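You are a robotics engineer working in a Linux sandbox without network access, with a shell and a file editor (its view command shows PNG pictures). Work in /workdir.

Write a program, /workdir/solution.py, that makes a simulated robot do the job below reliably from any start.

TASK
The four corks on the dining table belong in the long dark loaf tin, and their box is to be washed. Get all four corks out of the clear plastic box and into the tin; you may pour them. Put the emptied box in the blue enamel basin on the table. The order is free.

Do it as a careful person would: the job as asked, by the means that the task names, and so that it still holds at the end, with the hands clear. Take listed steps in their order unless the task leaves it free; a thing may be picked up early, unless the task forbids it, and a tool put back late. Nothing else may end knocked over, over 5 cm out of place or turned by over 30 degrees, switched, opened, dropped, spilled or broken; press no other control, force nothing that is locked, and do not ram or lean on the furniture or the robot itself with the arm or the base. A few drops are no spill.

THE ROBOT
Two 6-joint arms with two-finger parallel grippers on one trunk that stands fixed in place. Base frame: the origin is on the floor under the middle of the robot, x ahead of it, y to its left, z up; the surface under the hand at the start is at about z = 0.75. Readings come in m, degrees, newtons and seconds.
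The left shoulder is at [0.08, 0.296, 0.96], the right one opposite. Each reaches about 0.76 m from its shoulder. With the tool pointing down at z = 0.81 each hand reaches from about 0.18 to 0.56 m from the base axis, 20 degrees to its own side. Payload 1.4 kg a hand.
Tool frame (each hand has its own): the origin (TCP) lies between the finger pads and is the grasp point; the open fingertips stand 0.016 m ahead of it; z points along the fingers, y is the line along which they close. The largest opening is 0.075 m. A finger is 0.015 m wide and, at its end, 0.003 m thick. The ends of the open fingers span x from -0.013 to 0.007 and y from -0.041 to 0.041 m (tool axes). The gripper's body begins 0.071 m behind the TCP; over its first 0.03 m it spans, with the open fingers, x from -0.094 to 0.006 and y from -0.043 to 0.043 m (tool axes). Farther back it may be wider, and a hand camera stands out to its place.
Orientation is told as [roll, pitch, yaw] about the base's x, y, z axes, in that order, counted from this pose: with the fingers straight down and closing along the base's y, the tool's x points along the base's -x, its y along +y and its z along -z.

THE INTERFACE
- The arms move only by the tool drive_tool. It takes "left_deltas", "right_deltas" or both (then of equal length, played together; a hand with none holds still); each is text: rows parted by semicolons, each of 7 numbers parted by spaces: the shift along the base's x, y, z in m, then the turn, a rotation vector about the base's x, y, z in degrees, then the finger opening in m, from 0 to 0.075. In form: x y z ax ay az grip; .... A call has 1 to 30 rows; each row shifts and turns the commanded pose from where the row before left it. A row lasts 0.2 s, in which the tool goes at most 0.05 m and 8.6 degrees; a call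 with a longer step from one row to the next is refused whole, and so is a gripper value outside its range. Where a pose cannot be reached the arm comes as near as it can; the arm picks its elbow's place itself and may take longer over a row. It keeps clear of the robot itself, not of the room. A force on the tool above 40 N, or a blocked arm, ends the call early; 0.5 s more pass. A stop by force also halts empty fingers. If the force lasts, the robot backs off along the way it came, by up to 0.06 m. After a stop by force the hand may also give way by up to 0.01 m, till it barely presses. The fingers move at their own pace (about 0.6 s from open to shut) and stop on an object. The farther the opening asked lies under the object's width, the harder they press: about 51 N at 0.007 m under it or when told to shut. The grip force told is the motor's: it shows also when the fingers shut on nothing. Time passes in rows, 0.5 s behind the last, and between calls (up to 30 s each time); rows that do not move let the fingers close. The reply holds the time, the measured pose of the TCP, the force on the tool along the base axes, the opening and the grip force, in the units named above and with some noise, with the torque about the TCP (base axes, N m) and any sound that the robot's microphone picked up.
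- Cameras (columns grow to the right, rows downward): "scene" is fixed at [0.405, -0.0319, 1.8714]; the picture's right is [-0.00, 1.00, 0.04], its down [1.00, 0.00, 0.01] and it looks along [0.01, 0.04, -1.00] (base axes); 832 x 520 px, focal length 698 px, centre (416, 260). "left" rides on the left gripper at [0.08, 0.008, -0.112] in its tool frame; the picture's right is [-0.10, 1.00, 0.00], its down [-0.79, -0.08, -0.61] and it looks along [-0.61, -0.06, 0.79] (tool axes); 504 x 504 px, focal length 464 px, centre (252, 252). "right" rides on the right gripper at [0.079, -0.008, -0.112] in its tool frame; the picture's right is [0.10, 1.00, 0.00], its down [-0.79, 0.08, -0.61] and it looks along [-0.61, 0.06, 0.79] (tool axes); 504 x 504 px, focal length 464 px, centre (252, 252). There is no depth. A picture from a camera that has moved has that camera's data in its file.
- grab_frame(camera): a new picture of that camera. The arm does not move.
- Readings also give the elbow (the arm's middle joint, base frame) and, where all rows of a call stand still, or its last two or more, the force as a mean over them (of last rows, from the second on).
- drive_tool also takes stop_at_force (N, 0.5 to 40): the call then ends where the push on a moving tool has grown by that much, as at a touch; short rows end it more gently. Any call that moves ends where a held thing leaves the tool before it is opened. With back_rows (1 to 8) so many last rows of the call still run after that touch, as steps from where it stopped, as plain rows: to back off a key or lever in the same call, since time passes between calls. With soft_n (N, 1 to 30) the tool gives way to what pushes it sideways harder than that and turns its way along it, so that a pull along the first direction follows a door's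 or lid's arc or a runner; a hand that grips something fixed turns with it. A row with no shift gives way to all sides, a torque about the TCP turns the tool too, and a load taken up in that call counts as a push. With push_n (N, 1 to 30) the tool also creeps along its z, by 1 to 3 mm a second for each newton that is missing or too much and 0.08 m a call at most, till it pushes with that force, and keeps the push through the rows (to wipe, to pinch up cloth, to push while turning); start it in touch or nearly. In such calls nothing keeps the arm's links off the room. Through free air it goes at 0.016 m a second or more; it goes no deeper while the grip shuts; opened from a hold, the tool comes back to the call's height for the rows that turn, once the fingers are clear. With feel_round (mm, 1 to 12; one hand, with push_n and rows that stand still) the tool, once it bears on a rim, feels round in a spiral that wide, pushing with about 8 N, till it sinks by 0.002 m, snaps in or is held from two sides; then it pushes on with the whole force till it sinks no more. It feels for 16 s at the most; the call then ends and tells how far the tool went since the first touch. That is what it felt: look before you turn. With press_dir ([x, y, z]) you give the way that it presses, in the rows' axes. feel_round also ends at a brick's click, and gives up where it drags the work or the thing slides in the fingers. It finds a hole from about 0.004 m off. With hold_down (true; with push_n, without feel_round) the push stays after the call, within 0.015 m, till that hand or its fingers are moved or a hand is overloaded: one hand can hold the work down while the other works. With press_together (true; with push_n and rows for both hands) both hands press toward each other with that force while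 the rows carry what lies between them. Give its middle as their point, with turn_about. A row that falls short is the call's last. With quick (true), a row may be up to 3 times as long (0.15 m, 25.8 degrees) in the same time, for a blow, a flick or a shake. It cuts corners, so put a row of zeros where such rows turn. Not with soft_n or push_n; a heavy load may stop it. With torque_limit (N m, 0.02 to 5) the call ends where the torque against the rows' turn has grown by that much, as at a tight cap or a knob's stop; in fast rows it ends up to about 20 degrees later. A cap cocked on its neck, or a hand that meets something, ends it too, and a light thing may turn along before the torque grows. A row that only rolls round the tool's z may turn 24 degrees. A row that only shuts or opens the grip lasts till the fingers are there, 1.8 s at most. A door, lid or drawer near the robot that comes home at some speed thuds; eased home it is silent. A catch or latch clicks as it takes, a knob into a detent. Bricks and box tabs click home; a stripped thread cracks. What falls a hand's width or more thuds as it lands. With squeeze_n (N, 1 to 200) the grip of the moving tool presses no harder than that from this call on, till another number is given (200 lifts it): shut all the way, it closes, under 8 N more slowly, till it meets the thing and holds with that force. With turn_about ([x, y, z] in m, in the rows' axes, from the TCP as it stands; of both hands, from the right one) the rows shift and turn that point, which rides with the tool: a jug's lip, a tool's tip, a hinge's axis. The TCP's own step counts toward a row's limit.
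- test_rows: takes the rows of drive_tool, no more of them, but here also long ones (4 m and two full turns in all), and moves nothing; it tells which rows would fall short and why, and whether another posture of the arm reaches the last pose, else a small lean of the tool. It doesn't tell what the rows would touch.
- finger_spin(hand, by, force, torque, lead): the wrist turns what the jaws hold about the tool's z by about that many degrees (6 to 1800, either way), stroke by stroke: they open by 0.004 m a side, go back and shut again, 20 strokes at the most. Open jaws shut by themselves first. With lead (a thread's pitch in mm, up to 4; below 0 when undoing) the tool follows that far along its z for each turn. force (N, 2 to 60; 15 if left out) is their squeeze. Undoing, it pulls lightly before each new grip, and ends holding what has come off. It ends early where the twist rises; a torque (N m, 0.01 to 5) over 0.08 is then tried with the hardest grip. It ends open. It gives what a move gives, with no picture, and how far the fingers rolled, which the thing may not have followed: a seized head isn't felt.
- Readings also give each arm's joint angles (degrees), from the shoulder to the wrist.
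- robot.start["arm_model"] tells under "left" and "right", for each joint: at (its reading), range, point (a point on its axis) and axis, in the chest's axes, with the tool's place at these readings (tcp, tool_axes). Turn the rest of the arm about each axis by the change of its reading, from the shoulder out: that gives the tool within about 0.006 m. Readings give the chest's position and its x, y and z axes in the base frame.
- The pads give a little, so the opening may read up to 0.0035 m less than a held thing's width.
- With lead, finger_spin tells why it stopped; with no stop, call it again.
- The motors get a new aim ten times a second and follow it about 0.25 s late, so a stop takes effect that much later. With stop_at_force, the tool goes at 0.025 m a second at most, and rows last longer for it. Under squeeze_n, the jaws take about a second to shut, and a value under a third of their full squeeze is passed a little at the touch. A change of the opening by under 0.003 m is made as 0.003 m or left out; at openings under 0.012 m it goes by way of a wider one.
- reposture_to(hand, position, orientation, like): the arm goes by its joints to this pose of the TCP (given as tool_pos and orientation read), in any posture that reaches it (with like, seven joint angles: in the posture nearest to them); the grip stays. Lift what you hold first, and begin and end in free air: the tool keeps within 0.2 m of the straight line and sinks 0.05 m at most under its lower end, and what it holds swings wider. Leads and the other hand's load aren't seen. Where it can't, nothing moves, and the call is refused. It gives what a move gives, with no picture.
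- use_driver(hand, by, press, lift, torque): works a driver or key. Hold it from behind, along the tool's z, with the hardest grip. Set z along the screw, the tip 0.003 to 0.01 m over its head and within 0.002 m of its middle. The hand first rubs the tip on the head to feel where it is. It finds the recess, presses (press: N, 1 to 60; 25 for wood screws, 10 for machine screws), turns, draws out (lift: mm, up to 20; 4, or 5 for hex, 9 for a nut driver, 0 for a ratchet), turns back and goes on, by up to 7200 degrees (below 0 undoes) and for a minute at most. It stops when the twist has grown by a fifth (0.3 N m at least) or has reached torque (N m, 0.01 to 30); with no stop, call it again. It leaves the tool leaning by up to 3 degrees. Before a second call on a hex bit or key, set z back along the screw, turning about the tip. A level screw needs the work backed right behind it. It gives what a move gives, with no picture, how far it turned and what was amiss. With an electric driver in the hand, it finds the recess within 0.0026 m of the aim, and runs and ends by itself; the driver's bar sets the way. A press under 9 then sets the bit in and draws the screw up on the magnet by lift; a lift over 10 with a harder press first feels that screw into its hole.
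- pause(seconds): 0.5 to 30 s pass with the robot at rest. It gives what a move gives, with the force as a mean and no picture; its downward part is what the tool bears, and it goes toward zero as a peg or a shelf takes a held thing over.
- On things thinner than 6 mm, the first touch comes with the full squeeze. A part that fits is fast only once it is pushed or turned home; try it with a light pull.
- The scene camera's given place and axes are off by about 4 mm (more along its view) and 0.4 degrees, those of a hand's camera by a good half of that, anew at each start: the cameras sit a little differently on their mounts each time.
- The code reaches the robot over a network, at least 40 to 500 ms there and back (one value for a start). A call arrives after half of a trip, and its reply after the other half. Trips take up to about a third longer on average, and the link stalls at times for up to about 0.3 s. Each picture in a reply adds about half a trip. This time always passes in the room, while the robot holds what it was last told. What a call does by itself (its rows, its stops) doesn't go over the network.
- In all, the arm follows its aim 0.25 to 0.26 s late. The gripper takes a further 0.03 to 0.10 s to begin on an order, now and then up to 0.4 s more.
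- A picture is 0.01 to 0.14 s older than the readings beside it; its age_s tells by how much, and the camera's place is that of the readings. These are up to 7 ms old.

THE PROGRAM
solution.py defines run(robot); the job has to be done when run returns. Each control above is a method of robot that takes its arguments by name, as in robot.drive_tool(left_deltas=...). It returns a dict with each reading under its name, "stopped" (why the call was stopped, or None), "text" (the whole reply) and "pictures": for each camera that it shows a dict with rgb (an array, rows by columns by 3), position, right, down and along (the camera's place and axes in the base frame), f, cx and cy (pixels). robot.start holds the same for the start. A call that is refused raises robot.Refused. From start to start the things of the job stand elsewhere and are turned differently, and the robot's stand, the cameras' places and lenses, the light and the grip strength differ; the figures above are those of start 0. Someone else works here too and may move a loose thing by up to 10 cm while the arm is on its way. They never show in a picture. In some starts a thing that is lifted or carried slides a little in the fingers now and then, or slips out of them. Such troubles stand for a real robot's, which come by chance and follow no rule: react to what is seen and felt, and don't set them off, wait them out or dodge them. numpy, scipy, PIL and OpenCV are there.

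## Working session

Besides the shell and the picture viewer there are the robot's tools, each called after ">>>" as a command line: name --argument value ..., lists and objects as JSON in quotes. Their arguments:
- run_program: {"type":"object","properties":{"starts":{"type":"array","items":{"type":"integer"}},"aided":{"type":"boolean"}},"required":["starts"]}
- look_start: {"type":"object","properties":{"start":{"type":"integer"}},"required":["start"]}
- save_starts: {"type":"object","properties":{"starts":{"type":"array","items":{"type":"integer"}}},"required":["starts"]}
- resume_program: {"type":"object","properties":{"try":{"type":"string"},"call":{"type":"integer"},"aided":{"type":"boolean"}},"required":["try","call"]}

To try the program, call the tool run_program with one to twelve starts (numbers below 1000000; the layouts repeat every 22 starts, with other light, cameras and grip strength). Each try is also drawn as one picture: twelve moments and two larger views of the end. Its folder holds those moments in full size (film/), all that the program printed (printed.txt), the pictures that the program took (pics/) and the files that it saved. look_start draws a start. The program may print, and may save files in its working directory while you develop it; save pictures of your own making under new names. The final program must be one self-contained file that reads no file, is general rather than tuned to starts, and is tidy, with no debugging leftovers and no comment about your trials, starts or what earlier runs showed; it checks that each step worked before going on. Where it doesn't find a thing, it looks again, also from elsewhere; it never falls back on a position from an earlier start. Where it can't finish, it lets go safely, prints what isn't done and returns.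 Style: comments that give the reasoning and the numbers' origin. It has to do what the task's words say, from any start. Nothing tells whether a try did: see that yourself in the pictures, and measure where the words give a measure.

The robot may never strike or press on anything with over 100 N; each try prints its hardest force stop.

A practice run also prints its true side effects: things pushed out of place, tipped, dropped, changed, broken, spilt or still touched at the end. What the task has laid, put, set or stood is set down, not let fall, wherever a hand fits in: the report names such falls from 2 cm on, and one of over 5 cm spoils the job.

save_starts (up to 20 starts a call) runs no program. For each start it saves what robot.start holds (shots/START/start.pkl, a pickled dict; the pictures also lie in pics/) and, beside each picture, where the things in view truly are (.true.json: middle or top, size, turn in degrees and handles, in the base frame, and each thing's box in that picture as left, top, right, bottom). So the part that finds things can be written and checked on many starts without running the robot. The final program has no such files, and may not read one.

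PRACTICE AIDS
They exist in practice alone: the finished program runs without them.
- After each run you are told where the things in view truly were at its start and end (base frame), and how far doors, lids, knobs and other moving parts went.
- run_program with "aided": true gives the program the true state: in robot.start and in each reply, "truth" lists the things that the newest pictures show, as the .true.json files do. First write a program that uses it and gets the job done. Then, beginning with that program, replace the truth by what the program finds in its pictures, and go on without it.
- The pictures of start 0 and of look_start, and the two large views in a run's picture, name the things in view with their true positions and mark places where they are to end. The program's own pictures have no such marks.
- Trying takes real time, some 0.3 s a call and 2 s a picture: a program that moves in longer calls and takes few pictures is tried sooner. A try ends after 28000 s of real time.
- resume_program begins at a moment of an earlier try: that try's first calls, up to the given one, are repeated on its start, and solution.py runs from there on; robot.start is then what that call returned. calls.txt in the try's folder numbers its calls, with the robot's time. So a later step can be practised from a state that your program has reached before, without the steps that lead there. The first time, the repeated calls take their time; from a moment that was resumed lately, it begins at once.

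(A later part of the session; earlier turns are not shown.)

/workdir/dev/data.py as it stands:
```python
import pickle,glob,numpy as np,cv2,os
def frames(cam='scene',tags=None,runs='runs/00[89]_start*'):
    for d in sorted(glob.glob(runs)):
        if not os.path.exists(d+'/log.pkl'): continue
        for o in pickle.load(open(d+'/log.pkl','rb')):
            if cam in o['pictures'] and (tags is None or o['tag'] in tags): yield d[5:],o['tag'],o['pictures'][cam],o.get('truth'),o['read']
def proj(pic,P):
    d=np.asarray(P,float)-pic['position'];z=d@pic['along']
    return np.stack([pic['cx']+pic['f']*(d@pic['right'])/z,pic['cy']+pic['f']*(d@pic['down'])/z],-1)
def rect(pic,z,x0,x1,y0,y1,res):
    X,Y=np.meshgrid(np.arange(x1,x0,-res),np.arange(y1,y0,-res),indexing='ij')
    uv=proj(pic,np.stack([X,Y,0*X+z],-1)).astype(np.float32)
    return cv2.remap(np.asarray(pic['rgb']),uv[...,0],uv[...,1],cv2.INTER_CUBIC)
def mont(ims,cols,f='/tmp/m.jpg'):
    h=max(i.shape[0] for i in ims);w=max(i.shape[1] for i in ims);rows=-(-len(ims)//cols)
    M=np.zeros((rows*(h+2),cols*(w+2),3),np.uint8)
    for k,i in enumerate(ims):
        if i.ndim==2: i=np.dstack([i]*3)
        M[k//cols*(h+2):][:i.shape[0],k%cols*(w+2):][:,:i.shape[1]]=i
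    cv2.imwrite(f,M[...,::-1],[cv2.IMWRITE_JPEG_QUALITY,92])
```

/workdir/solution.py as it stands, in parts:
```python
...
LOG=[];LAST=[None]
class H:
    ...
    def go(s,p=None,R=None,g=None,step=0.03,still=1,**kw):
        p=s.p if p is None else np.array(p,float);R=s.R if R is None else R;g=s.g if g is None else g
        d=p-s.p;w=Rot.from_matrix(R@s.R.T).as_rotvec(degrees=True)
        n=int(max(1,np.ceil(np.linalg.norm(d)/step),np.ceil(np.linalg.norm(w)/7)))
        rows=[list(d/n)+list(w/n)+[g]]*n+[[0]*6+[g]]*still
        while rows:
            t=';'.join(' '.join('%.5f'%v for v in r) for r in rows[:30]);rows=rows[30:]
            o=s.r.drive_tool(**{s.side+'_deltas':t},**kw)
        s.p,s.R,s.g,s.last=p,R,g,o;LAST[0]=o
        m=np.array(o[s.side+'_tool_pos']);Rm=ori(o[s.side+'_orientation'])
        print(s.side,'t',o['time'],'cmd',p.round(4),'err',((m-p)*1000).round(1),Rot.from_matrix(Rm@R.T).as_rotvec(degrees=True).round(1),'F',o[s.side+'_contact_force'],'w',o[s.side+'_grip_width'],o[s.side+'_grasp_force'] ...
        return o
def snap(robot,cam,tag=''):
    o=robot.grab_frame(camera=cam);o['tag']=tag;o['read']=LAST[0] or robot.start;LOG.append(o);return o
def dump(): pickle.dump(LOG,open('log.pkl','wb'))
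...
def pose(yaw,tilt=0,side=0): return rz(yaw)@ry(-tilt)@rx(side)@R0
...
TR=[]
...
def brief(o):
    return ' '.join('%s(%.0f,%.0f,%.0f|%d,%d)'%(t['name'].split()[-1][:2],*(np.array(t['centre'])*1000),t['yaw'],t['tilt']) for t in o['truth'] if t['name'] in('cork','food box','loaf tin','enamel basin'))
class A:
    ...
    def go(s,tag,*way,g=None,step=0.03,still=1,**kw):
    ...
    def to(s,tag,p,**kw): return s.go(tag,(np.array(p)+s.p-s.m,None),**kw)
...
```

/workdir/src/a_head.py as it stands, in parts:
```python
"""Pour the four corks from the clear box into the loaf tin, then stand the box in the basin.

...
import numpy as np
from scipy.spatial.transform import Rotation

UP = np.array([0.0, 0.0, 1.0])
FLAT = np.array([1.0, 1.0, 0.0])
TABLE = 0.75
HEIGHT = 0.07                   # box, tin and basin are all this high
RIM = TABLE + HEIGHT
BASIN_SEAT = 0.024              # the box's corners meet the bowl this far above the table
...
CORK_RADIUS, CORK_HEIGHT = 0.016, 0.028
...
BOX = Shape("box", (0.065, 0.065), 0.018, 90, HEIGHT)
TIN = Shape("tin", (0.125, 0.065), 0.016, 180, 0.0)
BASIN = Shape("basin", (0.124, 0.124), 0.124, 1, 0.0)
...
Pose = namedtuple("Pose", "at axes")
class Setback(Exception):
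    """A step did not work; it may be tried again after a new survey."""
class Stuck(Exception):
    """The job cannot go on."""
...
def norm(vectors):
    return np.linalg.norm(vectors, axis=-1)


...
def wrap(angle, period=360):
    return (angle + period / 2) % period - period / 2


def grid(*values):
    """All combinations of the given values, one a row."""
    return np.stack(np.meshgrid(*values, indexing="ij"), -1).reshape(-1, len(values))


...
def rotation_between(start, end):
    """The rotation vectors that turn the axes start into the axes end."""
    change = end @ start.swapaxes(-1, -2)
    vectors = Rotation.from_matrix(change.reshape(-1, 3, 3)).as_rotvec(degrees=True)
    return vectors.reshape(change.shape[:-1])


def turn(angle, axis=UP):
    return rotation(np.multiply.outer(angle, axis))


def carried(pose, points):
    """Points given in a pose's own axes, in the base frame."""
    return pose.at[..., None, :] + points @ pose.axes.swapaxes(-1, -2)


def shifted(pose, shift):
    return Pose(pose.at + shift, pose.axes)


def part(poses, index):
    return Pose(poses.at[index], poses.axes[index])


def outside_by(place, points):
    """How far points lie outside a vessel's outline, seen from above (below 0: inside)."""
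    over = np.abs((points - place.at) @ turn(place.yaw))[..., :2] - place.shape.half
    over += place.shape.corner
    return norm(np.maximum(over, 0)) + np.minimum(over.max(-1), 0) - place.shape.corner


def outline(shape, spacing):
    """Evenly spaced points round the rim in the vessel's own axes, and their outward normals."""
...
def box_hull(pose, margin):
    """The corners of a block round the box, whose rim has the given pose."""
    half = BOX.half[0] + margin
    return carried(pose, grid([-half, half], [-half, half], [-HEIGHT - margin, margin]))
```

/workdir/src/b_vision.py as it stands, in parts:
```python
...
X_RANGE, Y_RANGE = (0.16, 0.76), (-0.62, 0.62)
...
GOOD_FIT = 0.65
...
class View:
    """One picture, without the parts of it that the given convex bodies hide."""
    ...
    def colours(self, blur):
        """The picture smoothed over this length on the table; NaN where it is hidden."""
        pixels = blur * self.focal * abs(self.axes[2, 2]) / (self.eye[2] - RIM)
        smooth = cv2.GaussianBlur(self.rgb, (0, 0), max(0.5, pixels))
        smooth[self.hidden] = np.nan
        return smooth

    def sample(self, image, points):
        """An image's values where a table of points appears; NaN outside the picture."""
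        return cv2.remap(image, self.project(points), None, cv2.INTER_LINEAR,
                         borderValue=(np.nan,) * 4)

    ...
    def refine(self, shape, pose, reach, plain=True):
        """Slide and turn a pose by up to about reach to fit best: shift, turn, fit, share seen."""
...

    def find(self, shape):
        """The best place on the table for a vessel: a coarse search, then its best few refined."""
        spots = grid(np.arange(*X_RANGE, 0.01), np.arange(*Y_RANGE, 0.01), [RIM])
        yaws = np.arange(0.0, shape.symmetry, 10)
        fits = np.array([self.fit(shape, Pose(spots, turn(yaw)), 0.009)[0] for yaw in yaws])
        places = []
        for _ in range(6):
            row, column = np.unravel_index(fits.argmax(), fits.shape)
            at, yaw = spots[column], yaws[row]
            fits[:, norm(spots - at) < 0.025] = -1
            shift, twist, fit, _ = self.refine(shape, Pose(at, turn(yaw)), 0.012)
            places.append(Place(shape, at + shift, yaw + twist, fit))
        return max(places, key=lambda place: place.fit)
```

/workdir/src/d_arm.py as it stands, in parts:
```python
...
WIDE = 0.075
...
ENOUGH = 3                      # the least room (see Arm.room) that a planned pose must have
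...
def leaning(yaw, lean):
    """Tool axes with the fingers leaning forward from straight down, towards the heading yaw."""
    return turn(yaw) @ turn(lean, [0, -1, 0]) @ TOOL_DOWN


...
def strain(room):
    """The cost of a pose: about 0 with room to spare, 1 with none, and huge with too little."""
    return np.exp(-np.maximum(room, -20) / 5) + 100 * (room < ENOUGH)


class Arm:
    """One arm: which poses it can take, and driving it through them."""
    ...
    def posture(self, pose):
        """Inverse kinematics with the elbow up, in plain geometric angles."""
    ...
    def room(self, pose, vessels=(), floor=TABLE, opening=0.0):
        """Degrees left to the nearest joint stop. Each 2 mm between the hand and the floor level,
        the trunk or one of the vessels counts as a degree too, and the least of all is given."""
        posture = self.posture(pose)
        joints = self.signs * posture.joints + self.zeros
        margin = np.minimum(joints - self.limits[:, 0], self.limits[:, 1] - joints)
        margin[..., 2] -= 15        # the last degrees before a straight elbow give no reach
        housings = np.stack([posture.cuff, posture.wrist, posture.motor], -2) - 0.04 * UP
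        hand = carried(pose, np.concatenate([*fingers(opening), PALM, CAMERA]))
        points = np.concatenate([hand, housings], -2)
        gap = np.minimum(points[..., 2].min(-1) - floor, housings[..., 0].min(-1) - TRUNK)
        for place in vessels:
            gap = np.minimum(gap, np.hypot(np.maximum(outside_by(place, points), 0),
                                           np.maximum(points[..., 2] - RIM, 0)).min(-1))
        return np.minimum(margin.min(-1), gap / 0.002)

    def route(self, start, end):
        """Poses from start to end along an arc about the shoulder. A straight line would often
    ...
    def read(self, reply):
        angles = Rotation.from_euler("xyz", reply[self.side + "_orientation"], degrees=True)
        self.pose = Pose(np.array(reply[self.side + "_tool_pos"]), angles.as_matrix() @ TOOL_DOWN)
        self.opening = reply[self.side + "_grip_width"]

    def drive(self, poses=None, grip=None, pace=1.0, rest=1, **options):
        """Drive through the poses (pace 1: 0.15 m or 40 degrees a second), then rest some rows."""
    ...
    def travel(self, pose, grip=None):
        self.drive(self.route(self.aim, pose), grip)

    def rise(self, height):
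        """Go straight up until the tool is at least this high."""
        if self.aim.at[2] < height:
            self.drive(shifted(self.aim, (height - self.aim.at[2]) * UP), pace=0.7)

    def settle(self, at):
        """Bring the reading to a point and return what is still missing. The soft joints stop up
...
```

```bash
cd /workdir; python3 - <<'EOF'
s=open('src/d_arm.py').read()
s=s.replace("""        margin[..., 2] -= 15        # the last degrees before a straight elbow give no reach
""","""        # The last 15 degrees before a straight elbow give next to no reach.
        margin[..., 2] = np.minimum(margin[..., 2], posture.joints[..., 2] - 15)
""")
open('src/d_arm.py','w').write(s)
s=open('src/b_vision.py').read()
s=s.replace('''    def find(self, shape):
        """The best place on the table for a vessel: a coarse search, then its best few refined."""
        spots = grid(np.arange(*X_RANGE, 0.01), np.arange(*Y_RANGE, 0.01), [RIM])
        yaws = np.arange(0.0, shape.symmetry, 10)
        fits = np.array([self.fit(shape, Pose(spots, turn(yaw)), 0.009)[0] for yaw in yaws])
''','''    def find(self, shape, basin=None):
        """The best place for a vessel on the table, or seated in the basin if that is given:
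        a coarse search, and then its best few results refined."""
        spots = grid(np.arange(*X_RANGE, 0.01), np.arange(*Y_RANGE, 0.01), [RIM])
        plain = basin is None
        if not plain:
            spots = spots[norm(spots - basin.at) < 0.045] + BASIN_SEAT * UP
        yaws = np.arange(0.0, shape.symmetry, 10)
        fits = np.array([self.fit(shape, Pose(spots, turn(yaw)), 0.009, plain)[0] for yaw in yaws])
''').replace("Pose(at, turn(yaw)), 0.012)","Pose(at, turn(yaw)), 0.012, plain)")
open('src/b_vision.py','w').write(s)
EOF
cat > src/c_corks.py <<'EOF'
    def corks_in(self, place):
        """How many corks show in a vessel."""
        steps = np.arange(-0.14, 0.14, 0.002)
        points = (place.at + grid(steps, steps, [CORK_HEIGHT - HEIGHT])).reshape(len(steps), -1, 3)
        red, green, blue = self.sample(self.colours(0.001), points).transpose(2, 0, 1)
        tan = (green - blue > 35) & (green > 110) & (outside_by(place, points) < -0.015)
        return round(tan.sum() * 0.002 ** 2 / (np.pi * CORK_RADIUS ** 2))

    def strays(self, places):
        return []

    def bare_round(self, spots, ignored):
        """How far the table is bare round each spot: the distance to the nearest sharp edge, be it
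        a thing's or the table's own. Grain, glare and shadows change by under 30 levels in 6 mm."""
        xs, ys = np.arange(*X_RANGE, 0.003), np.arange(*Y_RANGE, 0.003)
        points = grid(xs, ys, [TABLE]).reshape(len(xs), len(ys), 3)
        top = np.nan_to_num(self.sample(self.colours(0.002), points))
        sharp = cv2.morphologyEx(top, cv2.MORPH_GRADIENT, np.ones((3, 3))).max(-1) > 30
        excused = self.sample(self.cover(ignored).astype(np.float32), points) > 0
        edges = points[(sharp | (top[..., 0] == 0)) & ~excused]
        return KDTree(edges * FLAT).query(spots * FLAT)[0]

EOF
sed -i 's/^from scipy.spatial.transform import Rotation/from scipy.spatial import KDTree\nfrom scipy.spatial.transform import Rotation/' src/a_head.py
cat > src/e_job.py <<'EOF'

# ---------------------------------------------------------------------------- holding the box

# The pinched wall runs along the box's x, with the box on the hand's left (side 1) or right (-1).
Grip = namedtuple("Grip", "arm yaw side lean")
# Camera and readings together can be off by 22 mm; this opening still straddles the wall then.
STRADDLE = 0.06
# The box is carried with its foot 4 cm over the rims; lag and sag take half of that.
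LIFT = 0.11
HOVER = 0.075                   # the fingers and the hand's camera are clear of all rims here
# Corks start to slide out at 107 to 120 degrees, never before the wall is level. With the hand
# leaning by 60 degrees the wrist reaches the last tip with some 10 degrees to spare.
TIPS = np.linspace(0, 128, 17)
LAST_SAFE_TIP = 10
POUR_LEANS = (60,)
CARRY_LEANS = (30, 40, 50)
BETWEEN_ARMS = np.array([0.44, 0.04, RIM])      # well within the reach of both


def pinch_point(grip):
    """The tool in the box's axes: 13 mm under the rim, so that the inner finger stays above the
    corks, and 10 mm past the wall's middle, so that the hand's camera clears the wall behind."""
    return np.array([0.01, -grip.side * (BOX.half[1] - 0.001), -0.013])


def hand_for(grip, box):
    return Pose(box.at + box.axes @ pinch_point(grip), box.axes @ leaning(0, grip.lean))


def box_held(grip):
    """Where the box is by the arm's readings."""
    axes = grip.arm.pose.axes @ leaning(0, grip.lean).T
    return Pose(grip.arm.pose.at - axes @ pinch_point(grip), axes)


def plan_pour(grip, start, tin):
    """The cost and the poses, one for each of TIPS, of a pour over the corner across from the hand.

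    The corner bunches the corks to a stream under 8 cm wide, which fits the tin from any side.
    So the box's heading is free, and it is changed evenly during the pour as suits the wrist."""
    spout = np.array([1, grip.side, 0]) / np.sqrt(2)
    lip = spout * ((BOX.half[0] - BOX.corner) * np.sqrt(2) + BOX.corner)
    headings = turn(np.arange(0, 360, 3))
    axes = headings @ turn(TIPS, np.cross(UP, spout))[:, None]
    # Corks fly on by about 2 cm. The lip sinks to 2 cm over the rim as the foot swings up.
    heights = 0.02 + (LIFT - 0.025) * np.maximum(np.cos(np.radians(TIPS)), 0)
    lips = tin.at - 0.02 * headings @ spout + heights[:, None, None] * UP
    poses = hand_for(grip, Pose(lips - axes @ lip, axes))
    # Nothing on a laid table near the tin is much higher than the tin itself.
    strains = strain(grip.arm.room(poses, floor=RIM + 0.012))
    strains[0] = strain(grip.arm.room(grip.arm.route(start, part(poses, 0)))).max(0)
    choices = grid(np.arange(len(headings)), np.arange(-30, 31))    # first heading, its change
    columns = np.rint(choices[:, :1] + choices[:, 1:] * TIPS / TIPS[-1]).astype(int) % len(headings)
    rows = np.arange(len(TIPS))
    costs = strains[rows, columns].sum(-1) + 0.0003 * choices[:, 1] ** 2
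    return costs.min(), part(poses, (rows, columns[costs.argmin()]))


def plan_putting(grip, start, spots, vessels):
    """For each spot (of the rim's middle), the cost and the pose of putting the box down there."""
    arm = grip.arm
    yaws = grip.yaw + np.arange(-90, 91, 10)
    axes = np.broadcast_to(turn(yaws)[:, None], (len(yaws), len(spots), 3, 3))
    down = hand_for(grip, Pose(spots, axes))
    over = Pose(down.at * FLAT + start.at * UP, down.axes)
    costs = (strain(arm.room(down, vessels, opening=0.03))
             + strain(arm.room(arm.route(start, over))).max(0)
             + 0.00002 * (yaws[:, None] - grip.yaw) ** 2)
    return costs.min(0), part(down, (costs.argmin(0), np.arange(len(spots))))


# ---------------------------------------------------------------------------- the job

class Job:
    def __init__(self, robot):
        self.robot = robot
        self.arms = [Arm(robot, "right"), Arm(robot, "left")]
        self.held = None                # the Grip, while a hand holds the box
        self.places = {}                # by shape
        self.overview = None
        self.box_in_basin = False
        self.corks_in_box = self.corks_in_tin = None
        self.strays = []

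    # ---- looking

    def look(self, camera="scene", hide_box=False):
        bodies = [body for arm in self.arms if camera in ("scene", arm.side)
                  for body in arm.bodies(arm.pose, arm.opening, camera == arm.side)]
        if hide_box and self.held:
            bodies.append(box_hull(box_held(self.held), 0.015))
        return View(self.robot.grab_frame(camera=camera)["pictures"][camera], bodies)

    def views(self):
        """The scene camera's view, and after that, as far as needed, views from each hand."""
        yield self.overview
        for arm in self.arms:
            for lean, height in ((20, 1.12), (8, 1.04)):
                for heading in arm.outward * np.array([20, -15, -50]):
                    at = arm.pivot * FLAT + turn(heading) @ [0.26, 0, height]
                    arm.travel(Pose(at, leaning(heading, lean)), WIDE)
                    yield self.look(arm.side)
            self.park(arm)

    def survey(self):
        """With the arms out of the way, find the vessels and count the corks."""
        for arm in self.arms:
            self.park(arm)
        self.overview, self.places = self.look(), {}
        for view in self.views():
            for shape in (BASIN, TIN, BOX):
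                if shape not in self.places:
                    self.locate(shape, view)
            if len(self.places) == 3:
                break
        else:
            missing = [shape.name for shape in (BASIN, TIN, BOX) if shape not in self.places]
            raise Stuck("cannot find the " + " or the ".join(missing))
        for arm in self.arms:
            self.park(arm)

    def locate(self, shape, view):
        place = view.find(shape)
        if shape is BOX and BASIN in self.places:
            place = max(place, view.find(BOX, self.places[BASIN]), key=lambda found: found.fit)
        if place.fit < GOOD_FIT:
            return
        # The fit is kept to compare later scene pictures with, so a hand's picture gives none.
        self.places[shape] = place if view is self.overview else place._replace(fit=0.0)
        if shape is BOX:
            self.corks_in_box = view.corks_in(place)
            self.box_in_basin = place.at[2] > RIM + BASIN_SEAT / 2
        elif shape is TIN:
            self.corks_in_tin = view.corks_in(place)

    def has_moved(self, shape):
        """Look whether someone has moved a vessel since it was last seen; if so, note where to."""
        view, old = self.look(hide_box=True), self.places[shape]
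        new = view.find(shape)
        turned = abs(wrap(new.yaw - old.yaw, shape.symmetry))
        # A half hidden outline fits to about 5 mm and 4 degrees.
        if new.fit >= GOOD_FIT and (norm(new.at - old.at) > 0.01 or turned > 8):
            self.places[shape] = new
            return True
        _, _, fit, seen = view.refine(shape, Pose(old.at, turn(old.yaw)), 0.003)
        if fit < 0.6 * old.fit * seen:
            raise Setback(f"the {shape.name} is no longer where it was")
        return False

    def slippage(self, grip):
        """How far the held box is seen from where the readings put it. The same camera has placed
        tin and basin, so its own error drops out along with the arm's and any slide in the grip."""
        shift, _, fit, _ = self.look().refine(BOX, box_held(grip), 0.024, plain=False)
        return shift if fit > 0.5 else np.zeros(3)

    # ---- handling the box

    def park(self, arm):
        if norm(arm.aim.at - arm.rest.at) > 0.001:
            arm.rise(RIM + LIFT)
            arm.travel(arm.rest)

    def choose_grip(self, leans, onward):
        """The best arm and wall for taking the box and going on as onward(grip, start) costs."""
        box, others = self.places[BOX], (self.places[TIN], self.places[BASIN])
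        rim = carried(Pose(box.at, turn(box.yaw)), outline(BOX, 0.02)[0])
        options = []
        for arm in self.arms:
            for quarter, side, lean in grid(range(4), (1, -1), leans):
                grip = Grip(arm, box.yaw + 90 * quarter, side, lean)
                down = hand_for(grip, Pose(box.at, turn(grip.yaw)))
                up = shifted(down, LIFT * UP)
                start = arm.aim if arm.aim.at[2] > up.at[2] else up
                room = min(arm.room(down, others, TABLE - 0.01, STRADDLE),
                           arm.room(arm.route(start, up)).min())
                if room >= ENOUGH:
                    # The hand should leave the box in sight, in case someone moves it.
                    cover = self.overview.cover(arm.bodies(shifted(down, HOVER * UP), STRADDLE))
                    hidden = np.nan_to_num(self.overview.sample(cover.astype(np.float32), rim[None]))
                    options.append((3 * strain(room) + 4 * hidden.mean() ** 2 + onward(grip, up),
                                    grip))
        cost, grip = min(options, key=lambda option: option[0], default=(np.inf, None))
        return grip if cost < 100 else None

    def take_box(self, leans, onward):
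        """Pinch a wall and lift the box. Returns the grip, or None if there is none that serves."""
        for _ in range(5):
            grip = self.choose_grip(leans, onward)
            if grip is None:
                return None
            arm = grip.arm
            for other in self.arms:
                if other is not arm:
                    self.park(other)
            down = hand_for(grip, Pose(self.places[BOX].at, turn(grip.yaw)))
            arm.travel(shifted(down, LIFT * UP), STRADDLE)
            arm.drive(shifted(down, HOVER * UP))
            if not self.has_moved(BOX):
                missing = arm.settle(down.at)
                if not self.has_moved(BOX):
                    break
            arm.rise(down.at[2] + LIFT + 0.005)
        else:
            raise Setback("the box keeps moving")
        if norm(missing) > 0.008:
            raise Setback("a finger has landed on something")
        # In two stages, so that the first finger to touch slides the box gently to the middle.
        arm.drive(grip=0.03, rest=1)
        arm.drive(grip=0.012, rest=1)
        arm.drive(grip=0.0, rest=2, squeeze_n=200)
        self.held = grip
        self.check_hold()
        arm.drive(shifted(down, LIFT * UP), pace=0.7)
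        self.check_hold()
        return grip

    def holds_box(self):
        # The wall reads 2 to 3 mm, fingers shut on nothing 0.
        return self.held is not None and 0.001 < self.held.arm.opening < 0.006

    def check_hold(self):
        if not self.holds_box():
            raise Setback("the box is not in the fingers")

    def put_down(self, down):
        """Lower the box until it stands, and only then let go."""
        arm = self.held.arm
        arm.settle(down.at - 0.002 * UP)
        arm.drive(grip=0.03, rest=3)
        self.held = None
        arm.rise(RIM + LIFT)

    def plan_standing(self, grip, start):
        """The cost and pose of standing the box on bare table, as near between the arms as can be.
        Within 10 cm of its old place, bare ground can only be table, as the edge would show."""
        box, others = self.places[BOX], (self.places[TIN], self.places[BASIN])
        steps = np.arange(-3, 4) * 0.025
        spots = box.at * FLAT + grid(steps, steps, [RIM])
        own = [box_hull(Pose(box.at, turn(box.yaw)), 0.012)]
        free = (self.overview.bare_round(spots, own) > 0.095) | (norm((spots - box.at) * FLAT) == 0)
        spots = spots[free]
        costs, poses = plan_putting(grip, start, spots, others)
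        gaps = np.min([outside_by(other, spots) for other in others], 0) - BOX.half[0]
        costs += 5 * norm(spots - BETWEEN_ARMS) + 3 * np.exp(-gaps / 0.025) + 100 * (gaps < 0.005)
        return costs.min(), part(poses, costs.argmin())

    def stand_box(self):
        grip = self.held
        for _ in range(3):
            _, down = self.plan_standing(grip, grip.arm.aim)
            grip.arm.travel(shifted(down, LIFT * UP))
            self.check_hold()
            if not self.has_moved(TIN) and not self.has_moved(BASIN):
                break
        self.put_down(down)

    def bring_box_nearer(self):
        if self.take_box(CARRY_LEANS, lambda *start: self.plan_standing(*start)[0]) is None:
            raise Stuck("neither hand can reach the box")
        self.stand_box()

    # ---- the steps

    def pour(self):
        grip = self.take_box(POUR_LEANS, lambda *start: plan_pour(*start, self.places[TIN])[0])
        if grip is None:
            return self.bring_box_nearer()
        for _ in range(4):
            cost, path = plan_pour(grip, grip.arm.aim, self.places[TIN])
            if cost >= 100:
                raise Setback("the tin is out of reach with this grip")
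            grip.arm.travel(part(path, 0))
            self.check_hold()
            if not self.has_moved(TIN) and self.tip(grip, path):
                break
        self.stand_box()

    def tip(self, grip, path):
        """Tip the box along the path and back. False if the tin was moved before any cork left."""
        arm = grip.arm
        try:
            arm.drive(part(path, slice(1, LAST_SAFE_TIP + 1)), rest=2)
            self.check_hold()
            if self.has_moved(TIN):
                return False
            error = arm.pose.at - arm.aim.at + self.slippage(grip)
            # Slowly, so that the corks leave as soon as they slide, and at little speed.
            arm.drive(shifted(part(path, slice(LAST_SAFE_TIP, None)), -error * FLAT),
                      pace=0.2, rest=6)
            return True
        finally:
            reached = norm(rotation_between(arm.aim.axes, path.axes)).argmin()
            arm.drive(part(path, slice(reached, None, -1)))

    def plan_seating(self, grip, start):
        seat = self.places[BASIN].at + BASIN_SEAT * UP
        costs, poses = plan_putting(grip, start, seat[None], [self.places[TIN]])
        return costs[0], part(poses, 0)

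    def box_to_basin(self):
        grip = self.take_box(CARRY_LEANS, lambda *start: self.plan_seating(*start)[0])
        if grip is None:
            return self.bring_box_nearer()
        arm = grip.arm
        for _ in range(4):
            cost, down = self.plan_seating(grip, arm.aim)
            if cost >= 100:
                raise Setback("the basin is out of reach with this grip")
            arm.travel(shifted(down, (LIFT - BASIN_SEAT) * UP))
            self.check_hold()
            if not self.has_moved(BASIN):
                return self.put_down(shifted(down, -self.slippage(grip)))
        raise Setback("the basin keeps moving")

    def let_go(self):
        """After a setback: stand the box down if it is held, and free the hands."""
        if self.holds_box():
            self.stand_box()
        self.held = None
        for arm in self.arms:
            if arm.grip < 0.03:
                arm.drive(grip=0.03, rest=3)
            self.park(arm)

    def next_step(self):
        if self.corks_in_box:
            return self.pour
        if not self.box_in_basin:
            return self.box_to_basin
        return None


def run(robot):
    job = Job(robot)
    for _ in range(8):
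        try:
            job.survey()
            step = job.next_step()
            if step is None:
                print("Done", job.corks_in_tin)
                return
            step()
        except Setback as setback:
            print(setback)
            job.let_go()
        except Stuck as stuck:
            print(stuck)
            return
EOF
cat > dev/wrap.py <<'EOF'

# ======== development wrapper
import pickle as _pk, traceback as _tb
_run=run
class _Log:
    def __init__(s,r): s.r=r;s.start=r.start;s.Refused=r.Refused;s.LOG=[];s.TR=[];s.last=r.start;s.f=open('log.txt','w')
    def tag(s):
        n=[f.name for f in _tb.extract_stack() if f.name not in('tag','call','run','_run','<module>','drive','look','<lambda>')]
        n=n[len(n)-n[::-1].index('devrun'):] if 'devrun' in n else n[-3:]
        return '/'.join(n)
    def say(s,*a): s.f.write(' '.join(str(x) for x in a)+'\n');s.f.flush()
    def __getattr__(s,name):
        def call(**k):
            o=getattr(s.r,name)(**k);tag=s.tag();o['tag']=tag
            tr=' '.join('%s(%.0f,%.0f,%.0f|%d,%d)'%(t['name'].split()[-1][:2],*(np.array(t['centre'])*1000),t.get('yaw',0),t.get('tilt',0)) for t in o.get('truth',[]) if t['name'] in('cork','food box','loaf tin','enamel basin'))
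            if name=='grab_frame':
                o['read']=s.last;s.LOG.append(o);s.say('      pic',len(s.LOG)-1,k['camera'],tag)
            else:
                s.last=o;side='left' if 'left_deltas' in k else 'right';s.TR.append((tag,side,None,None,o))
                ex=[l for l in o['text'].split('\n') if not l.startswith(('left_','right_','chest','time','left j','right j'))]
                s.say('%5.1f'%o['time'],side[0],tag,(np.array(o[side+'_tool_pos'])*1000).round().astype(int),'F',o[side+'_contact_force'],'w',o[side+'_grip_width'],o['stopped'] or '',ex or '','\n        T',tr)
            return o
        return call
def _spy(cls,name):
    f=getattr(cls,name)
    def call(*a,**k):
        r=f(*a,**k)
        def fmt(x):
            if isinstance(x,Place): return '%s(%.0f,%.0f,%.0f|%.0f fit %.2f)'%(x.shape.name,*(x.at*1000),x.yaw,x.fit)
            if isinstance(x,Grip): return 'grip(%s yaw %.0f side %d lean %d)'%(x.arm.side,wrap(x.yaw),x.side,x.lean)
            if isinstance(x,np.ndarray): return str((x*1000).round().astype(int))
            if isinstance(x,(tuple,list)): return ' '.join(fmt(y) for y in x)
            return '%.2f'%x if isinstance(x,(float,np.floating)) else str(x)
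        _L.say('      =',name,fmt(r));return r
    setattr(cls,name,call)
for _c,_n in((View,'find'),(View,'corks_in'),(View,'strays'),(Job,'slippage'),(Job,'choose_grip'),(Arm,'settle')): _spy(_c,_n)
_print=print
def print(*a): _L.say('PRINT',*a);_print(*a)
def devrun(r): _run(r)
def run(robot):
    global _L
    _L=_Log(robot)
    try: devrun(_L)
    finally: _pk.dump(_L.LOG,open('log.pkl','wb'));_pk.dump(_L.TR,open('tr.pkl','wb'))
EOF
cat > build.sh <<'EOF'
#!/bin/bash
# build.sh [extra dev files...]
cd /workdir; cat src/a_head.py src/b_vision.py src/c_corks.py src/d_arm.py src/e_job.py "$@" > solution.py; python3 -c "import solution" && wc -l solution.py
EOF
chmod +x build.sh; ./build.sh
cat > dev/t7.py <<'EOF'
import pickle,sys,time
sys.path[:0]=['dev','.']
from solution import *
from data import frames
class Rb: start=pickle.load(open('shots/3/start.pkl','rb'))
for d,tag,pic,tr,rd in frames(tags=['survey']):
    j=Job(Rb)
    for a in j.arms: a.aim=a.pose=a.rest
    j.overview=v=View(pic,[]);t0=time.time()
    for sh in(BASIN,TIN,BOX): j.locate(sh,v)
    t1=time.time();g=j.choose_grip(POUR_LEANS,lambda *s: plan_pour(*s,j.places[TIN])[0]);t2=time.time()
    up=shifted(hand_for(g,Pose(j.places[BOX].at,turn(g.yaw))),LIFT*UP);c,path=plan_pour(g,up,j.places[TIN]);c2,dn=j.plan_standing(g,part(path,0));g.arm.pose=dn
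    g2=j.choose_grip(CARRY_LEANS,lambda *s: j.plan_seating(*s)[0])
    print(d[9:].ljust(5),'%.1f %.1f'%(t1-t0,t2-t1),j.corks_in_box,j.corks_in_tin,g.arm.side,round(wrap(g.yaw)),g.side,'cost %.1f'%c,'room %.0f'%g.arm.room(path,floor=RIM+.012).min(),'stand %.1f'%c2,((box_held(g).at-j.places[BOX].at)*1000).round()[:2],g2.arm.side,round(wrap(g2.yaw)),g2.side,g2.lean)
EOF
python3 dev/t7.py
```

```text
784 solution.py
0     1.2 0.0 4 0 right 0 -1 cost 0.3 room 7 stand 0.5 [-25.   0.] left 0 -1 30
1     1.1 0.0 4 0 right 0 -1 cost 0.3 room 7 stand 0.6 [-25.   0.] left 0 -1 30
10    1.2 0.0 3 0 right 0 -1 cost 0.3 room 7 stand 0.6 [0. 0.] left 0 -1 50
11    1.2 0.0 3 0 right 0 -1 cost 0.3 room 7 stand 0.7 [ 0. 25.] left 0 -1 50
12    1.1 0.0 4 0 right 2 1 cost 0.3 room 7 stand 0.2 [ 25. -50.] left -88 1 30
2     1.1 0.0 4 0 right 0 1 cost 0.3 room 7 stand 0.3 [-50.   0.] left 0 1 50
3     1.2 0.0 3 0 right 0 -1 cost 0.3 room 7 stand 0.3 [-25.  -0.] left 0 -1 50
4     1.1 0.0 4 0 right 1 1 cost 0.3 room 7 stand 0.7 [ 0. -0.] left 1 1 50
5     1.2 0.0 4 0 right 90 1 cost 0.3 room 7 stand 0.5 [0. 0.] left 0 1 30
6     1.2 0.0 4 0 right 1 1 cost 0.3 room 7 stand 0.4 [0. 0.] left 1 1 50
7     1.1 0.0 3 0 right 90 -1 cost 0.3 room 7 stand 0.1 [-75. -50.] left 0 -1 50
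9     1.1 0.0 3 0 right 0 -1 cost 0.3 room 7 stand 0.7 [0. 0.] left 0 -1 50
101   1.1 0.0 4 0 right 90 1 cost 0.3 room 7 stand 0.9 [0. 0.] left -90 1 30
102   1.0 0.0 2 0 right 0 1 cost 0.3 room 7 stand 0.6 [  0. -25.] left 0 1 50
103   1.1 0.1 3 0 right 0 1 cost 0.3 room 7 stand 0.5 [-25. -25.] left 0 1 50
104   1.2 0.0 4 0 right 1 -1 cost 0.3 room 7 stand 0.5 [-25.   0.] left 1 -1 50
105   1.1 0.0 3 0 right 0 -1 cost 0.3 room 7 stand 0.7 [ 0. 25.] left 0 -1 50
106   1.1 0.0 4 0 right 0 -1 cost 0.3 room 7 stand 0.6 [-25.   0.] left 0 -1 30
107   1.2 0.0 3 0 right 1 -1 cost 0.3 room 7 stand 0.5 [-25.   0.] left 1 -1 50
108   1.2 0.0 4 0 right 90 1 cost 0.3 room 7 stand 0.7 [-50.  25.] left -90 1 30
109   1.1 0.0 3 0 right 0 -1 cost 0.3 room 7 stand 0.5 [-25.   0.] left 0 -1 50
118   1.1 0.0 2 0 right 0 -1 cost 0.3 room 7 stand 0.5 [-50.  -0.] left 0 -1 50
1200  1.1 0.0 3 0 right 1 -1 cost 0.3 room 7 stand 0.5 [-25. -25.] left 1 -1 50
1301  1.1 0.0 4 0 right 90 -1 cost 0.3 room 7 stand 0.3 [  0. -25.] left 0 1 50
```

```bash
cd /workdir; ./build.sh dev/wrap.py
```

```text
828 solution.py
```

>>> run_program --starts '[11,102,109,106,12,107]' --aided true

```text
start 11: the program ran to its end; ended at 107 s after 50 calls; force stops 0; side effects: none; picture: runs/010_start11/film.png
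truly, at the start (base frame, m): cork middle [0.45, 0.01, 0.768], turned 90.0 degrees; loaf tin middle [0.442, -0.18, 0.785], turned 100.0 degrees; cork middle [0.45, 0.07, 0.768], turned 90.0 degrees; cork middle [0.39, 0.01, 0.768], turned 90.0 degrees; cork middle [0.39, 0.07, 0.768], turned 90.0 degrees; food box middle [0.42, 0.04, 0.785], turned 90.0 degrees; enamel basin middle [0.44, 0.3, 0.786], turned 90.0 degrees; pepper shaker middle [0.6, -0.21, 0.792], turned 90.0 degrees
truly, at the end (base frame, m): cork middle [0.454, -0.214, 0.768], turned 9.0 degrees; loaf tin middle [0.442, -0.18, 0.785], turned 100.0 degrees; cork middle [0.451, -0.246, 0.768], turned 35.0 degrees; cork middle [0.427, -0.272, 0.768], turned -1.0 degrees; cork middle [0.481, -0.261, 0.768], turned 15.0 degrees; food box middle [0.441, 0.315, 0.809], turned 103.0 degrees; enamel basin middle [0.439, 0.304, 0.786], turned 87.0 degrees; napkin middle [0.36, -0.55, 0.752], its own corners [[0.436, -0.627, 0.751], [0.437, -0.62, 0.752], [0.432, -0.622, 0.753], [0.43, -0.623, 0.754]], 26% lying open; fork middle [0.5, -0.53, 0.752], turned 90.0 degrees
Done 2

start 102: the program ran to its end; ended at 120 s after 48 calls; force stops 0; side effects: none; picture: runs/010_start102/film.png
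truly, at the start (base frame, m): cork middle [0.55, 0.01, 0.768], turned 90.0 degrees; loaf tin middle [0.426, -0.284, 0.785], turned -13.0 degrees; cork middle [0.55, 0.07, 0.768], turned 90.0 degrees; cork middle [0.49, 0.01, 0.768], turned 90.0 degrees; cork middle [0.49, 0.07, 0.768], turned 90.0 degrees; food box middle [0.52, 0.04, 0.785], turned 90.0 degrees; enamel basin middle [0.54, 0.3, 0.786], turned 90.0 degrees
truly, at the end (base frame, m): cork middle [0.453, -0.317, 0.768], turned -164.0 degrees; loaf tin middle [0.426, -0.284, 0.785], turned -13.0 degrees; cork middle [0.422, -0.27, 0.768], turned -112.0 degrees; cork middle [0.393, -0.253, 0.768], turned -31.0 degrees; cork middle [0.346, -0.236, 0.768], turned 141.0 degrees; food box middle [0.541, 0.3, 0.809], turned 88.0 degrees; enamel basin middle [0.54, 0.3, 0.786], turned 90.0 degrees; napkin middle [0.46, -0.55, 0.752], its own corners [[0.536, -0.627, 0.751], [0.537, -0.62, 0.752], [0.532, -0.622, 0.753], [0.53, -0.623, 0.754]], 26% lying open
Done 2

start 109: the program ran to its end; ended at 105 s after 49 calls; force stops 0; side effects: none; picture: runs/010_start109/film.png
truly, at the start (base frame, m): cork middle [0.55, 0.01, 0.768], turned 90.0 degrees; loaf tin middle [0.452, -0.246, 0.785], turned 156.0 degrees; cork middle [0.55, 0.07, 0.768], turned 90.0 degrees; cork middle [0.49, 0.01, 0.768], turned 90.0 degrees; cork middle [0.49, 0.07, 0.768], turned 90.0 degrees; food box middle [0.52, 0.04, 0.785], turned 90.0 degrees; enamel basin middle [0.54, 0.3, 0.786], turned 90.0 degrees
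truly, at the end (base frame, m): cork middle [0.503, -0.296, 0.768], turned 167.0 degrees; loaf tin middle [0.452, -0.246, 0.785], turned 156.0 degrees; cork middle [0.537, -0.284, 0.768], turned -48.0 degrees; cork middle [0.412, -0.261, 0.768], turned 48.0 degrees; cork middle [0.445, -0.214, 0.768], turned -149.0 degrees; food box middle [0.537, 0.296, 0.809], turned 88.0 degrees; enamel basin middle [0.54, 0.3, 0.786], turned 90.0 degrees; napkin middle [0.46, -0.55, 0.752], its own corners [[0.536, -0.627, 0.751], [0.537, -0.62, 0.752], [0.531, -0.622, 0.753], [0.53, -0.623, 0.754]], 26% lying open
Done 3

start 106: the program ran to its end; ended at 113 s after 49 calls; force stops 0; side effects: none; picture: runs/010_start106/film.png
truly, at the start (base frame, m): cork middle [0.5, 0.06, 0.768], turned 90.0 degrees; loaf tin middle [0.437, -0.102, 0.785], turned 1.0 degrees; cork middle [0.5, 0.12, 0.768], turned 90.0 degrees; cork middle [0.44, 0.06, 0.768], turned 90.0 degrees; cork middle [0.44, 0.12, 0.768], turned 90.0 degrees; food box middle [0.47, 0.09, 0.785], turned 90.0 degrees; enamel basin middle [0.49, 0.35, 0.786], turned 90.0 degrees
truly, at the end (base frame, m): cork middle [0.525, -0.122, 0.768], turned -156.0 degrees; loaf tin middle [0.437, -0.102, 0.785], turned 1.0 degrees; cork middle [0.531, -0.157, 0.834], turned -103.0 degrees; cork middle [0.439, -0.351, 0.764], turned 2.0 degrees; cork middle [0.615, -0.221, 0.764], turned -125.0 degrees; food box middle [0.489, 0.346, 0.809], turned 93.0 degrees; enamel basin middle [0.49, 0.35, 0.786], turned 90.0 degrees; napkin middle [0.41, -0.5, 0.752], its own corners [[0.486, -0.577, 0.751], [0.487, -0.57, 0.752], [0.482, -0.572, 0.753], [0.48, -0.573, 0.754]], 26% lying open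; fork middle [0.55, -0.48, 0.752], turned 90.0 degrees
Done 1

start 12: the program ran to its end; ended at 104 s after 48 calls; force stops 0; side effects: none; picture: runs/010_start12/film.png
truly, at the start (base frame, m): cork middle [0.45, 0.06, 0.768], turned 90.0 degrees; loaf tin middle [0.316, -0.163, 0.785], turned 128.0 degrees; cork middle [0.45, 0.12, 0.768], turned 90.0 degrees; cork middle [0.39, 0.06, 0.768], turned 90.0 degrees; cork middle [0.39, 0.12, 0.768], turned 90.0 degrees; food box middle [0.42, 0.09, 0.785], turned 90.0 degrees; enamel basin middle [0.44, 0.35, 0.786], turned 90.0 degrees; pepper shaker middle [0.6, -0.16, 0.792], turned 90.0 degrees; salt shaker middle [0.6, -0.22, 0.792], turned 90.0 degrees
truly, at the end (base frame, m): cork middle [0.327, -0.123, 0.768], turned 15.0 degrees; loaf tin middle [0.316, -0.163, 0.785], turned 128.0 degrees; cork middle [0.297, -0.11, 0.768], turned -101.0 degrees; cork middle [0.283, -0.074, 0.768], turned -132.0 degrees; cork middle [0.24, -0.115, 0.768], turned -51.0 degrees; food box middle [0.438, 0.351, 0.809], turned 60.0 degrees; enamel basin middle [0.44, 0.35, 0.786], turned 90.0 degrees; napkin middle [0.36, -0.5, 0.752], its own corners [[0.436, -0.577, 0.751], [0.437, -0.57, 0.752], [0.432, -0.572, 0.753], [0.43, -0.573, 0.754]], 26% lying open; fork middle [0.5, -0.48, 0.752], turned 90.0 degrees
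Done 2

start 107: the program ran to its end; ended at 109 s after 46 calls; force stops 0; side effects: none; picture: runs/010_start107/film.png
truly, at the start (base frame, m): cork middle [0.5, -0.04, 0.768], turned 90.0 degrees; loaf tin middle [0.48, -0.324, 0.785], turned -86.0 degrees; cork middle [0.5, 0.02, 0.768], turned 90.0 degrees; cork middle [0.44, -0.04, 0.768], turned 90.0 degrees; cork middle [0.44, 0.02, 0.768], turned 90.0 degrees; food box middle [0.47, -0.01, 0.785], turned 90.0 degrees; enamel basin middle [0.49, 0.25, 0.786], turned 90.0 degrees
truly, at the end (base frame, m): cork middle [0.463, -0.387, 0.768], turned -95.0 degrees; loaf tin middle [0.48, -0.324, 0.785], turned -86.0 degrees; cork middle [0.457, -0.415, 0.768], turned -73.0 degrees; cork middle [0.488, -0.357, 0.768], turned 12.0 degrees; cork middle [0.514, -0.334, 0.768], turned -11.0 degrees; food box middle [0.491, 0.242, 0.809], turned 93.0 degrees; enamel basin middle [0.49, 0.25, 0.786], turned 90.0 degrees; napkin middle [0.41, -0.6, 0.752], its own corners [[0.486, -0.677, 0.751], [0.487, -0.67, 0.752], [0.481, -0.672, 0.753], [0.48, -0.673, 0.754]], 26% lying open; fork middle [0.55, -0.58, 0.752], turned 90.0 degrees
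Done 3
```

```bash
cd /workdir; sed -n 5,62p runs/010_start106/log.txt | cut -c1-200; echo ....; tail -32 runs/010_start11/log.txt | cut -c1-200 | sed 's/co([^)]*) //g'
```

```text
      pic 0 scene survey
      = find basin(502,343,820|0 fit 1.00)
      = find tin(444,-110,820|1 fit 0.92)
      = corks_in 0
      = find box(483,82,820|90 fit 0.98)
      = find box(467,313,844|41 fit 0.51)
      = corks_in 4
      = choose_grip grip(right yaw -0 side -1 lean 60)
 16.7 r pour/take_box/travel [536  46 927] F [-5.6, -5.3, 0.4] w 0.0599   
        T co(500,60,768|90,0) ti(437,-102,785|1,0) co(500,120,768|90,0) co(440,60,768|90,0) co(440,120,768|90,0) bo(470,90,785|90,0) ba(490,350,786|90,0)
 18.5 r pour/take_box/travel [493 146 921] F [-3.9, -6.9, -1.3] w 0.0599   
        T co(500,60,768|90,0) ti(437,-102,785|1,0) co(500,120,768|90,0) co(440,60,768|90,0) co(440,120,768|90,0) bo(470,90,785|90,0) ba(490,350,786|90,0)
 20.0 r pour/take_box [494 147 891] F [0.5, -0.3, 1.7] w 0.0599   
        T co(500,60,768|90,0) ti(437,-102,785|1,0) co(500,120,768|90,0) co(440,60,768|90,0) co(440,120,768|90,0) bo(470,90,785|90,0) ba(490,350,786|90,0)
      pic 1 scene pour/take_box/has_moved
      = find box(316,456,820|-1 fit 0.46)
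 23.1 r pour/take_box/settle [495 147 807] F [-2.5, -2.3, 2.4] w 0.0599   
        T co(500,60,768|90,0) ti(437,-102,785|1,0) co(500,120,768|90,0) co(440,60,768|90,0) co(440,120,768|90,0) bo(470,90,785|90,0) ba(490,350,786|90,0)
      = settle [-1 -1  0]
      pic 2 scene pour/take_box/has_moved
      = find box(483,82,820|-0 fit 0.86)
 25.3 r pour/take_box [494 147 806] F [-1.3, -3.2, 1.7] w 0.03   
        T co(500,60,768|90,0) ti(437,-102,785|1,0) co(500,120,768|90,0) co(440,60,768|90,0) co(440,120,768|90,0) bo(470,90,785|90,0) ba(490,350,786|90,0)
 26.8 r pour/take_box [495 147 806] F [1.7, 2.8, 0.6] w 0.0119   
        T co(499,57,768|89,0) ti(437,-102,785|1,0) co(500,116,768|89,0) co(439,57,768|89,0) co(440,117,768|89,0) bo(469,86,785|89,0) ba(490,350,786|90,0)
 28.4 r pour/take_box [495 146 806] F [0.1, 2.0, 2.1] w 0.0024   
        T co(499,52,768|90,0) ti(437,-102,785|1,0) co(500,112,768|89,0) co(439,52,768|89,0) co(440,113,768|89,0) bo(470,81,785|89,0) ba(490,350,786|90,0)
 30.6 r pour/take_box [492 142 900] F [1.1, 1.1, -3.2] w 0.0022   
        T co(496,47,862|90,2) ti(437,-102,785|1,0) co(496,108,861|90,2) co(436,47,863|90,2) co(436,107,862|90,2) bo(466,76,879|90,2) ba(490,350,786|90,0)
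 33.7 r pour/travel [411  39 903] F [2.5, 4.0, -1.4] w 0.0022   
        T co(396,-54,865|79,2) ti(437,-102,785|1,0) co(408,5,865|78,2) co(337,-43,867|78,2) co(350,16,867|78,2) bo(373,-20,883|78,2) ba(490,350,786|90,0)
      pic 3 scene pour/has_moved
      = find tin(444,-110,820|1 fit 0.79)
 38.9 r pour/tip [462 -39 974] F [1.3, -0.3, 0.1] w 0.0022   
        T co(398,-60,878|46,75) ti(437,-102,785|1,0) co(416,-49,899|146,60) co(378,-71,900|31,54) co(396,-57,916|59,48) bo(401,-63,946|40,80) ba(490,350,786|90,0)
      pic 4 scene pour/tip/has_moved
      = find tin(390,-419,820|91 fit 0.53)
      pic 5 scene pour/tip/slippage
      = slippage [0 0 0]
 47.6 r pour/tip [ 507 -111  951] F [-4.8, 0.9, 2.0] w 0.0022  ['heard: thud, thud, thud'] 
        T co(489,-130,768|-2,81) ti(437,-102,785|1,0) co(531,-157,834|-103,180) co(440,-291,768|-7,27) co(532,-205,770|-167,82) bo(438,-121,939|1,123) ba(490,350,786|90,0)
 50.2 r pour/tip [ 513 -119  948] F [-0.6, 0.1, 0.7] w 0.0022   
        T co(525,-122,768|-156,82) ti(437,-102,785|1,0) co(531,-157,834|-103,180) co(439,-351,764|2,180) co(615,-221,764|-125,82) bo(443,-129,938|-2,128) ba(490,350,786|90,0)
 55.6 r pour/tip [410  39 916] F [0.9, 1.0, 1.2] w 0.0022   
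        T co(525,-122,768|-156,82) ti(437,-102,785|1,0) co(531,-157,834|-103,180) co(439,-351,764|2,180) co(615,-221,764|-125,82) bo(372,-20,894|78,2) ba(490,350,786|90,0)
 58.7 r pour/stand_box/travel [468 145 921] F [-3.5, -6.4, -1.2] w 0.0022   
        T co(525,-122,768|-156,82) ti(437,-102,785|1,0) co(531,-157,834|-103,180) co(439,-351,764|2,180) co(615,-221,764|-125,82) bo(442,80,898|89,1) ba(490,350,786|90,0)
      pic 6 scene pour/stand_box/has_moved
      = find tin(444,-110,820|1 fit 0.86)
      pic 7 scene pour/stand_box/has_moved
      = find basin(502,343,820|0 fit 0.93)
 63.4 r pour/stand_box/put_down/settle [470 148 809] F [-0.7, 0.6, 2.8] w 0.0022   
        T co(525,-122,768|-156,82) ti(437,-102,785|1,0) co(531,-157,834|-103,180) co(439,-351,764|2,180) co(615,-221,764|-125,82) bo(445,83,787|89,1) ba(490,350,786|90,0)
 64.6 r pour/stand_box/put_down/settle [470 148 808] F [0.7, 3.6, 2.0] w 0.0022   
        T co(525,-122,768|-156,82) ti(437,-102,785|1,0) co(531,-157,834|-103,180) co(439,-351,764|2,180) co(615,-221,764|-125,82) bo(445,83,786|90,1) ba(490,350,786|90,0)
      = settle [-2 -2 -3]
 66.5 r pour/stand_box/put_down [469 146 804] F [0.1, 0.3, 1.5] w 0.0302   
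        T co(525,-122,768|-156,82) ti(437,-102,785|1,0) co(531,-157,834|-103,180) co(439,-351,764|2,180) co(615,-221,764|-125,82) bo(445,83,785|90,0) ba(490,350,786|90,0)
....
        T ti(442,-180,785|100,0) bo(423,72,785|100,0) ba(440,300,786|90,0)
 88.1 l box_to_basin/take_box [441  15 805] F [-1.3, 2.2, 1.3] w 0.0121   
        T ti(442,-180,785|100,0) bo(421,78,785|101,0) ba(440,300,786|90,0)
 89.5 l box_to_basin/take_box [442  14 806] F [0.8, -0.1, 1.2] w 0.002   
        T ti(442,-180,785|100,0) bo(422,82,788|100,2) ba(440,300,786|90,0)
 91.6 l box_to_basin/take_box [439  17 907] F [1.8, -0.8, -2.8] w 0.002   
        T ti(442,-180,785|100,0) bo(418,85,891|100,4) ba(440,300,786|90,0)
 94.4 l box_to_basin/travel [458 245 913] F [4.0, -1.4, 0.1] w 0.002   
        T ti(442,-180,785|100,0) bo(432,306,894|101,4) ba(440,300,786|90,0)
      pic 11 scene box_to_basin/has_moved
      = find basin(441,306,820|0 fit 0.74)
      pic 12 scene box_to_basin/slippage
      = slippage [ -3 -13   0]
 97.0 l box_to_basin/put_down/settle [467 256 837] F [-0.5, -1.3, 1.8] w 0.002   
        T ti(442,-180,785|100,0) bo(441,316,817|101,3) ba(440,300,786|90,0)
 98.2 l box_to_basin/put_down/settle [469 256 835] F [-1.1, -2.5, 4.0] w 0.0023   
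        T ti(442,-180,785|100,0) bo(445,316,815|101,2) ba(439,304,786|87,0)
      = settle [-5  1 -6]
100.3 l box_to_basin/put_down [470 256 836] F [0.1, -1.4, 0.6] w 0.03   
        T ti(442,-180,785|100,0) bo(441,315,809|103,5) ba(439,304,786|87,0)
102.3 l box_to_basin/put_down/rise [460 260 923] F [0.2, 0.2, -2.0] w 0.03   
        T ti(442,-180,785|100,0) bo(441,315,809|103,5) ba(439,304,786|87,0)
107.2 l survey/park/travel [ 219  489 1015] F [-1.0, 0.1, -2.2] w 0.03   
        T ti(442,-180,785|100,0) bo(441,315,809|103,5) ba(439,304,786|87,0)
      pic 13 scene survey
      = find basin(439,310,820|0 fit 0.99)
      = find tin(441,-175,820|100 fit 1.00)
      = corks_in 2
      = find box(653,-490,820|-4 fit 0.55)
      = find box(440,321,844|10 fit 0.89)
      = corks_in 0
PRINT Done 2
```

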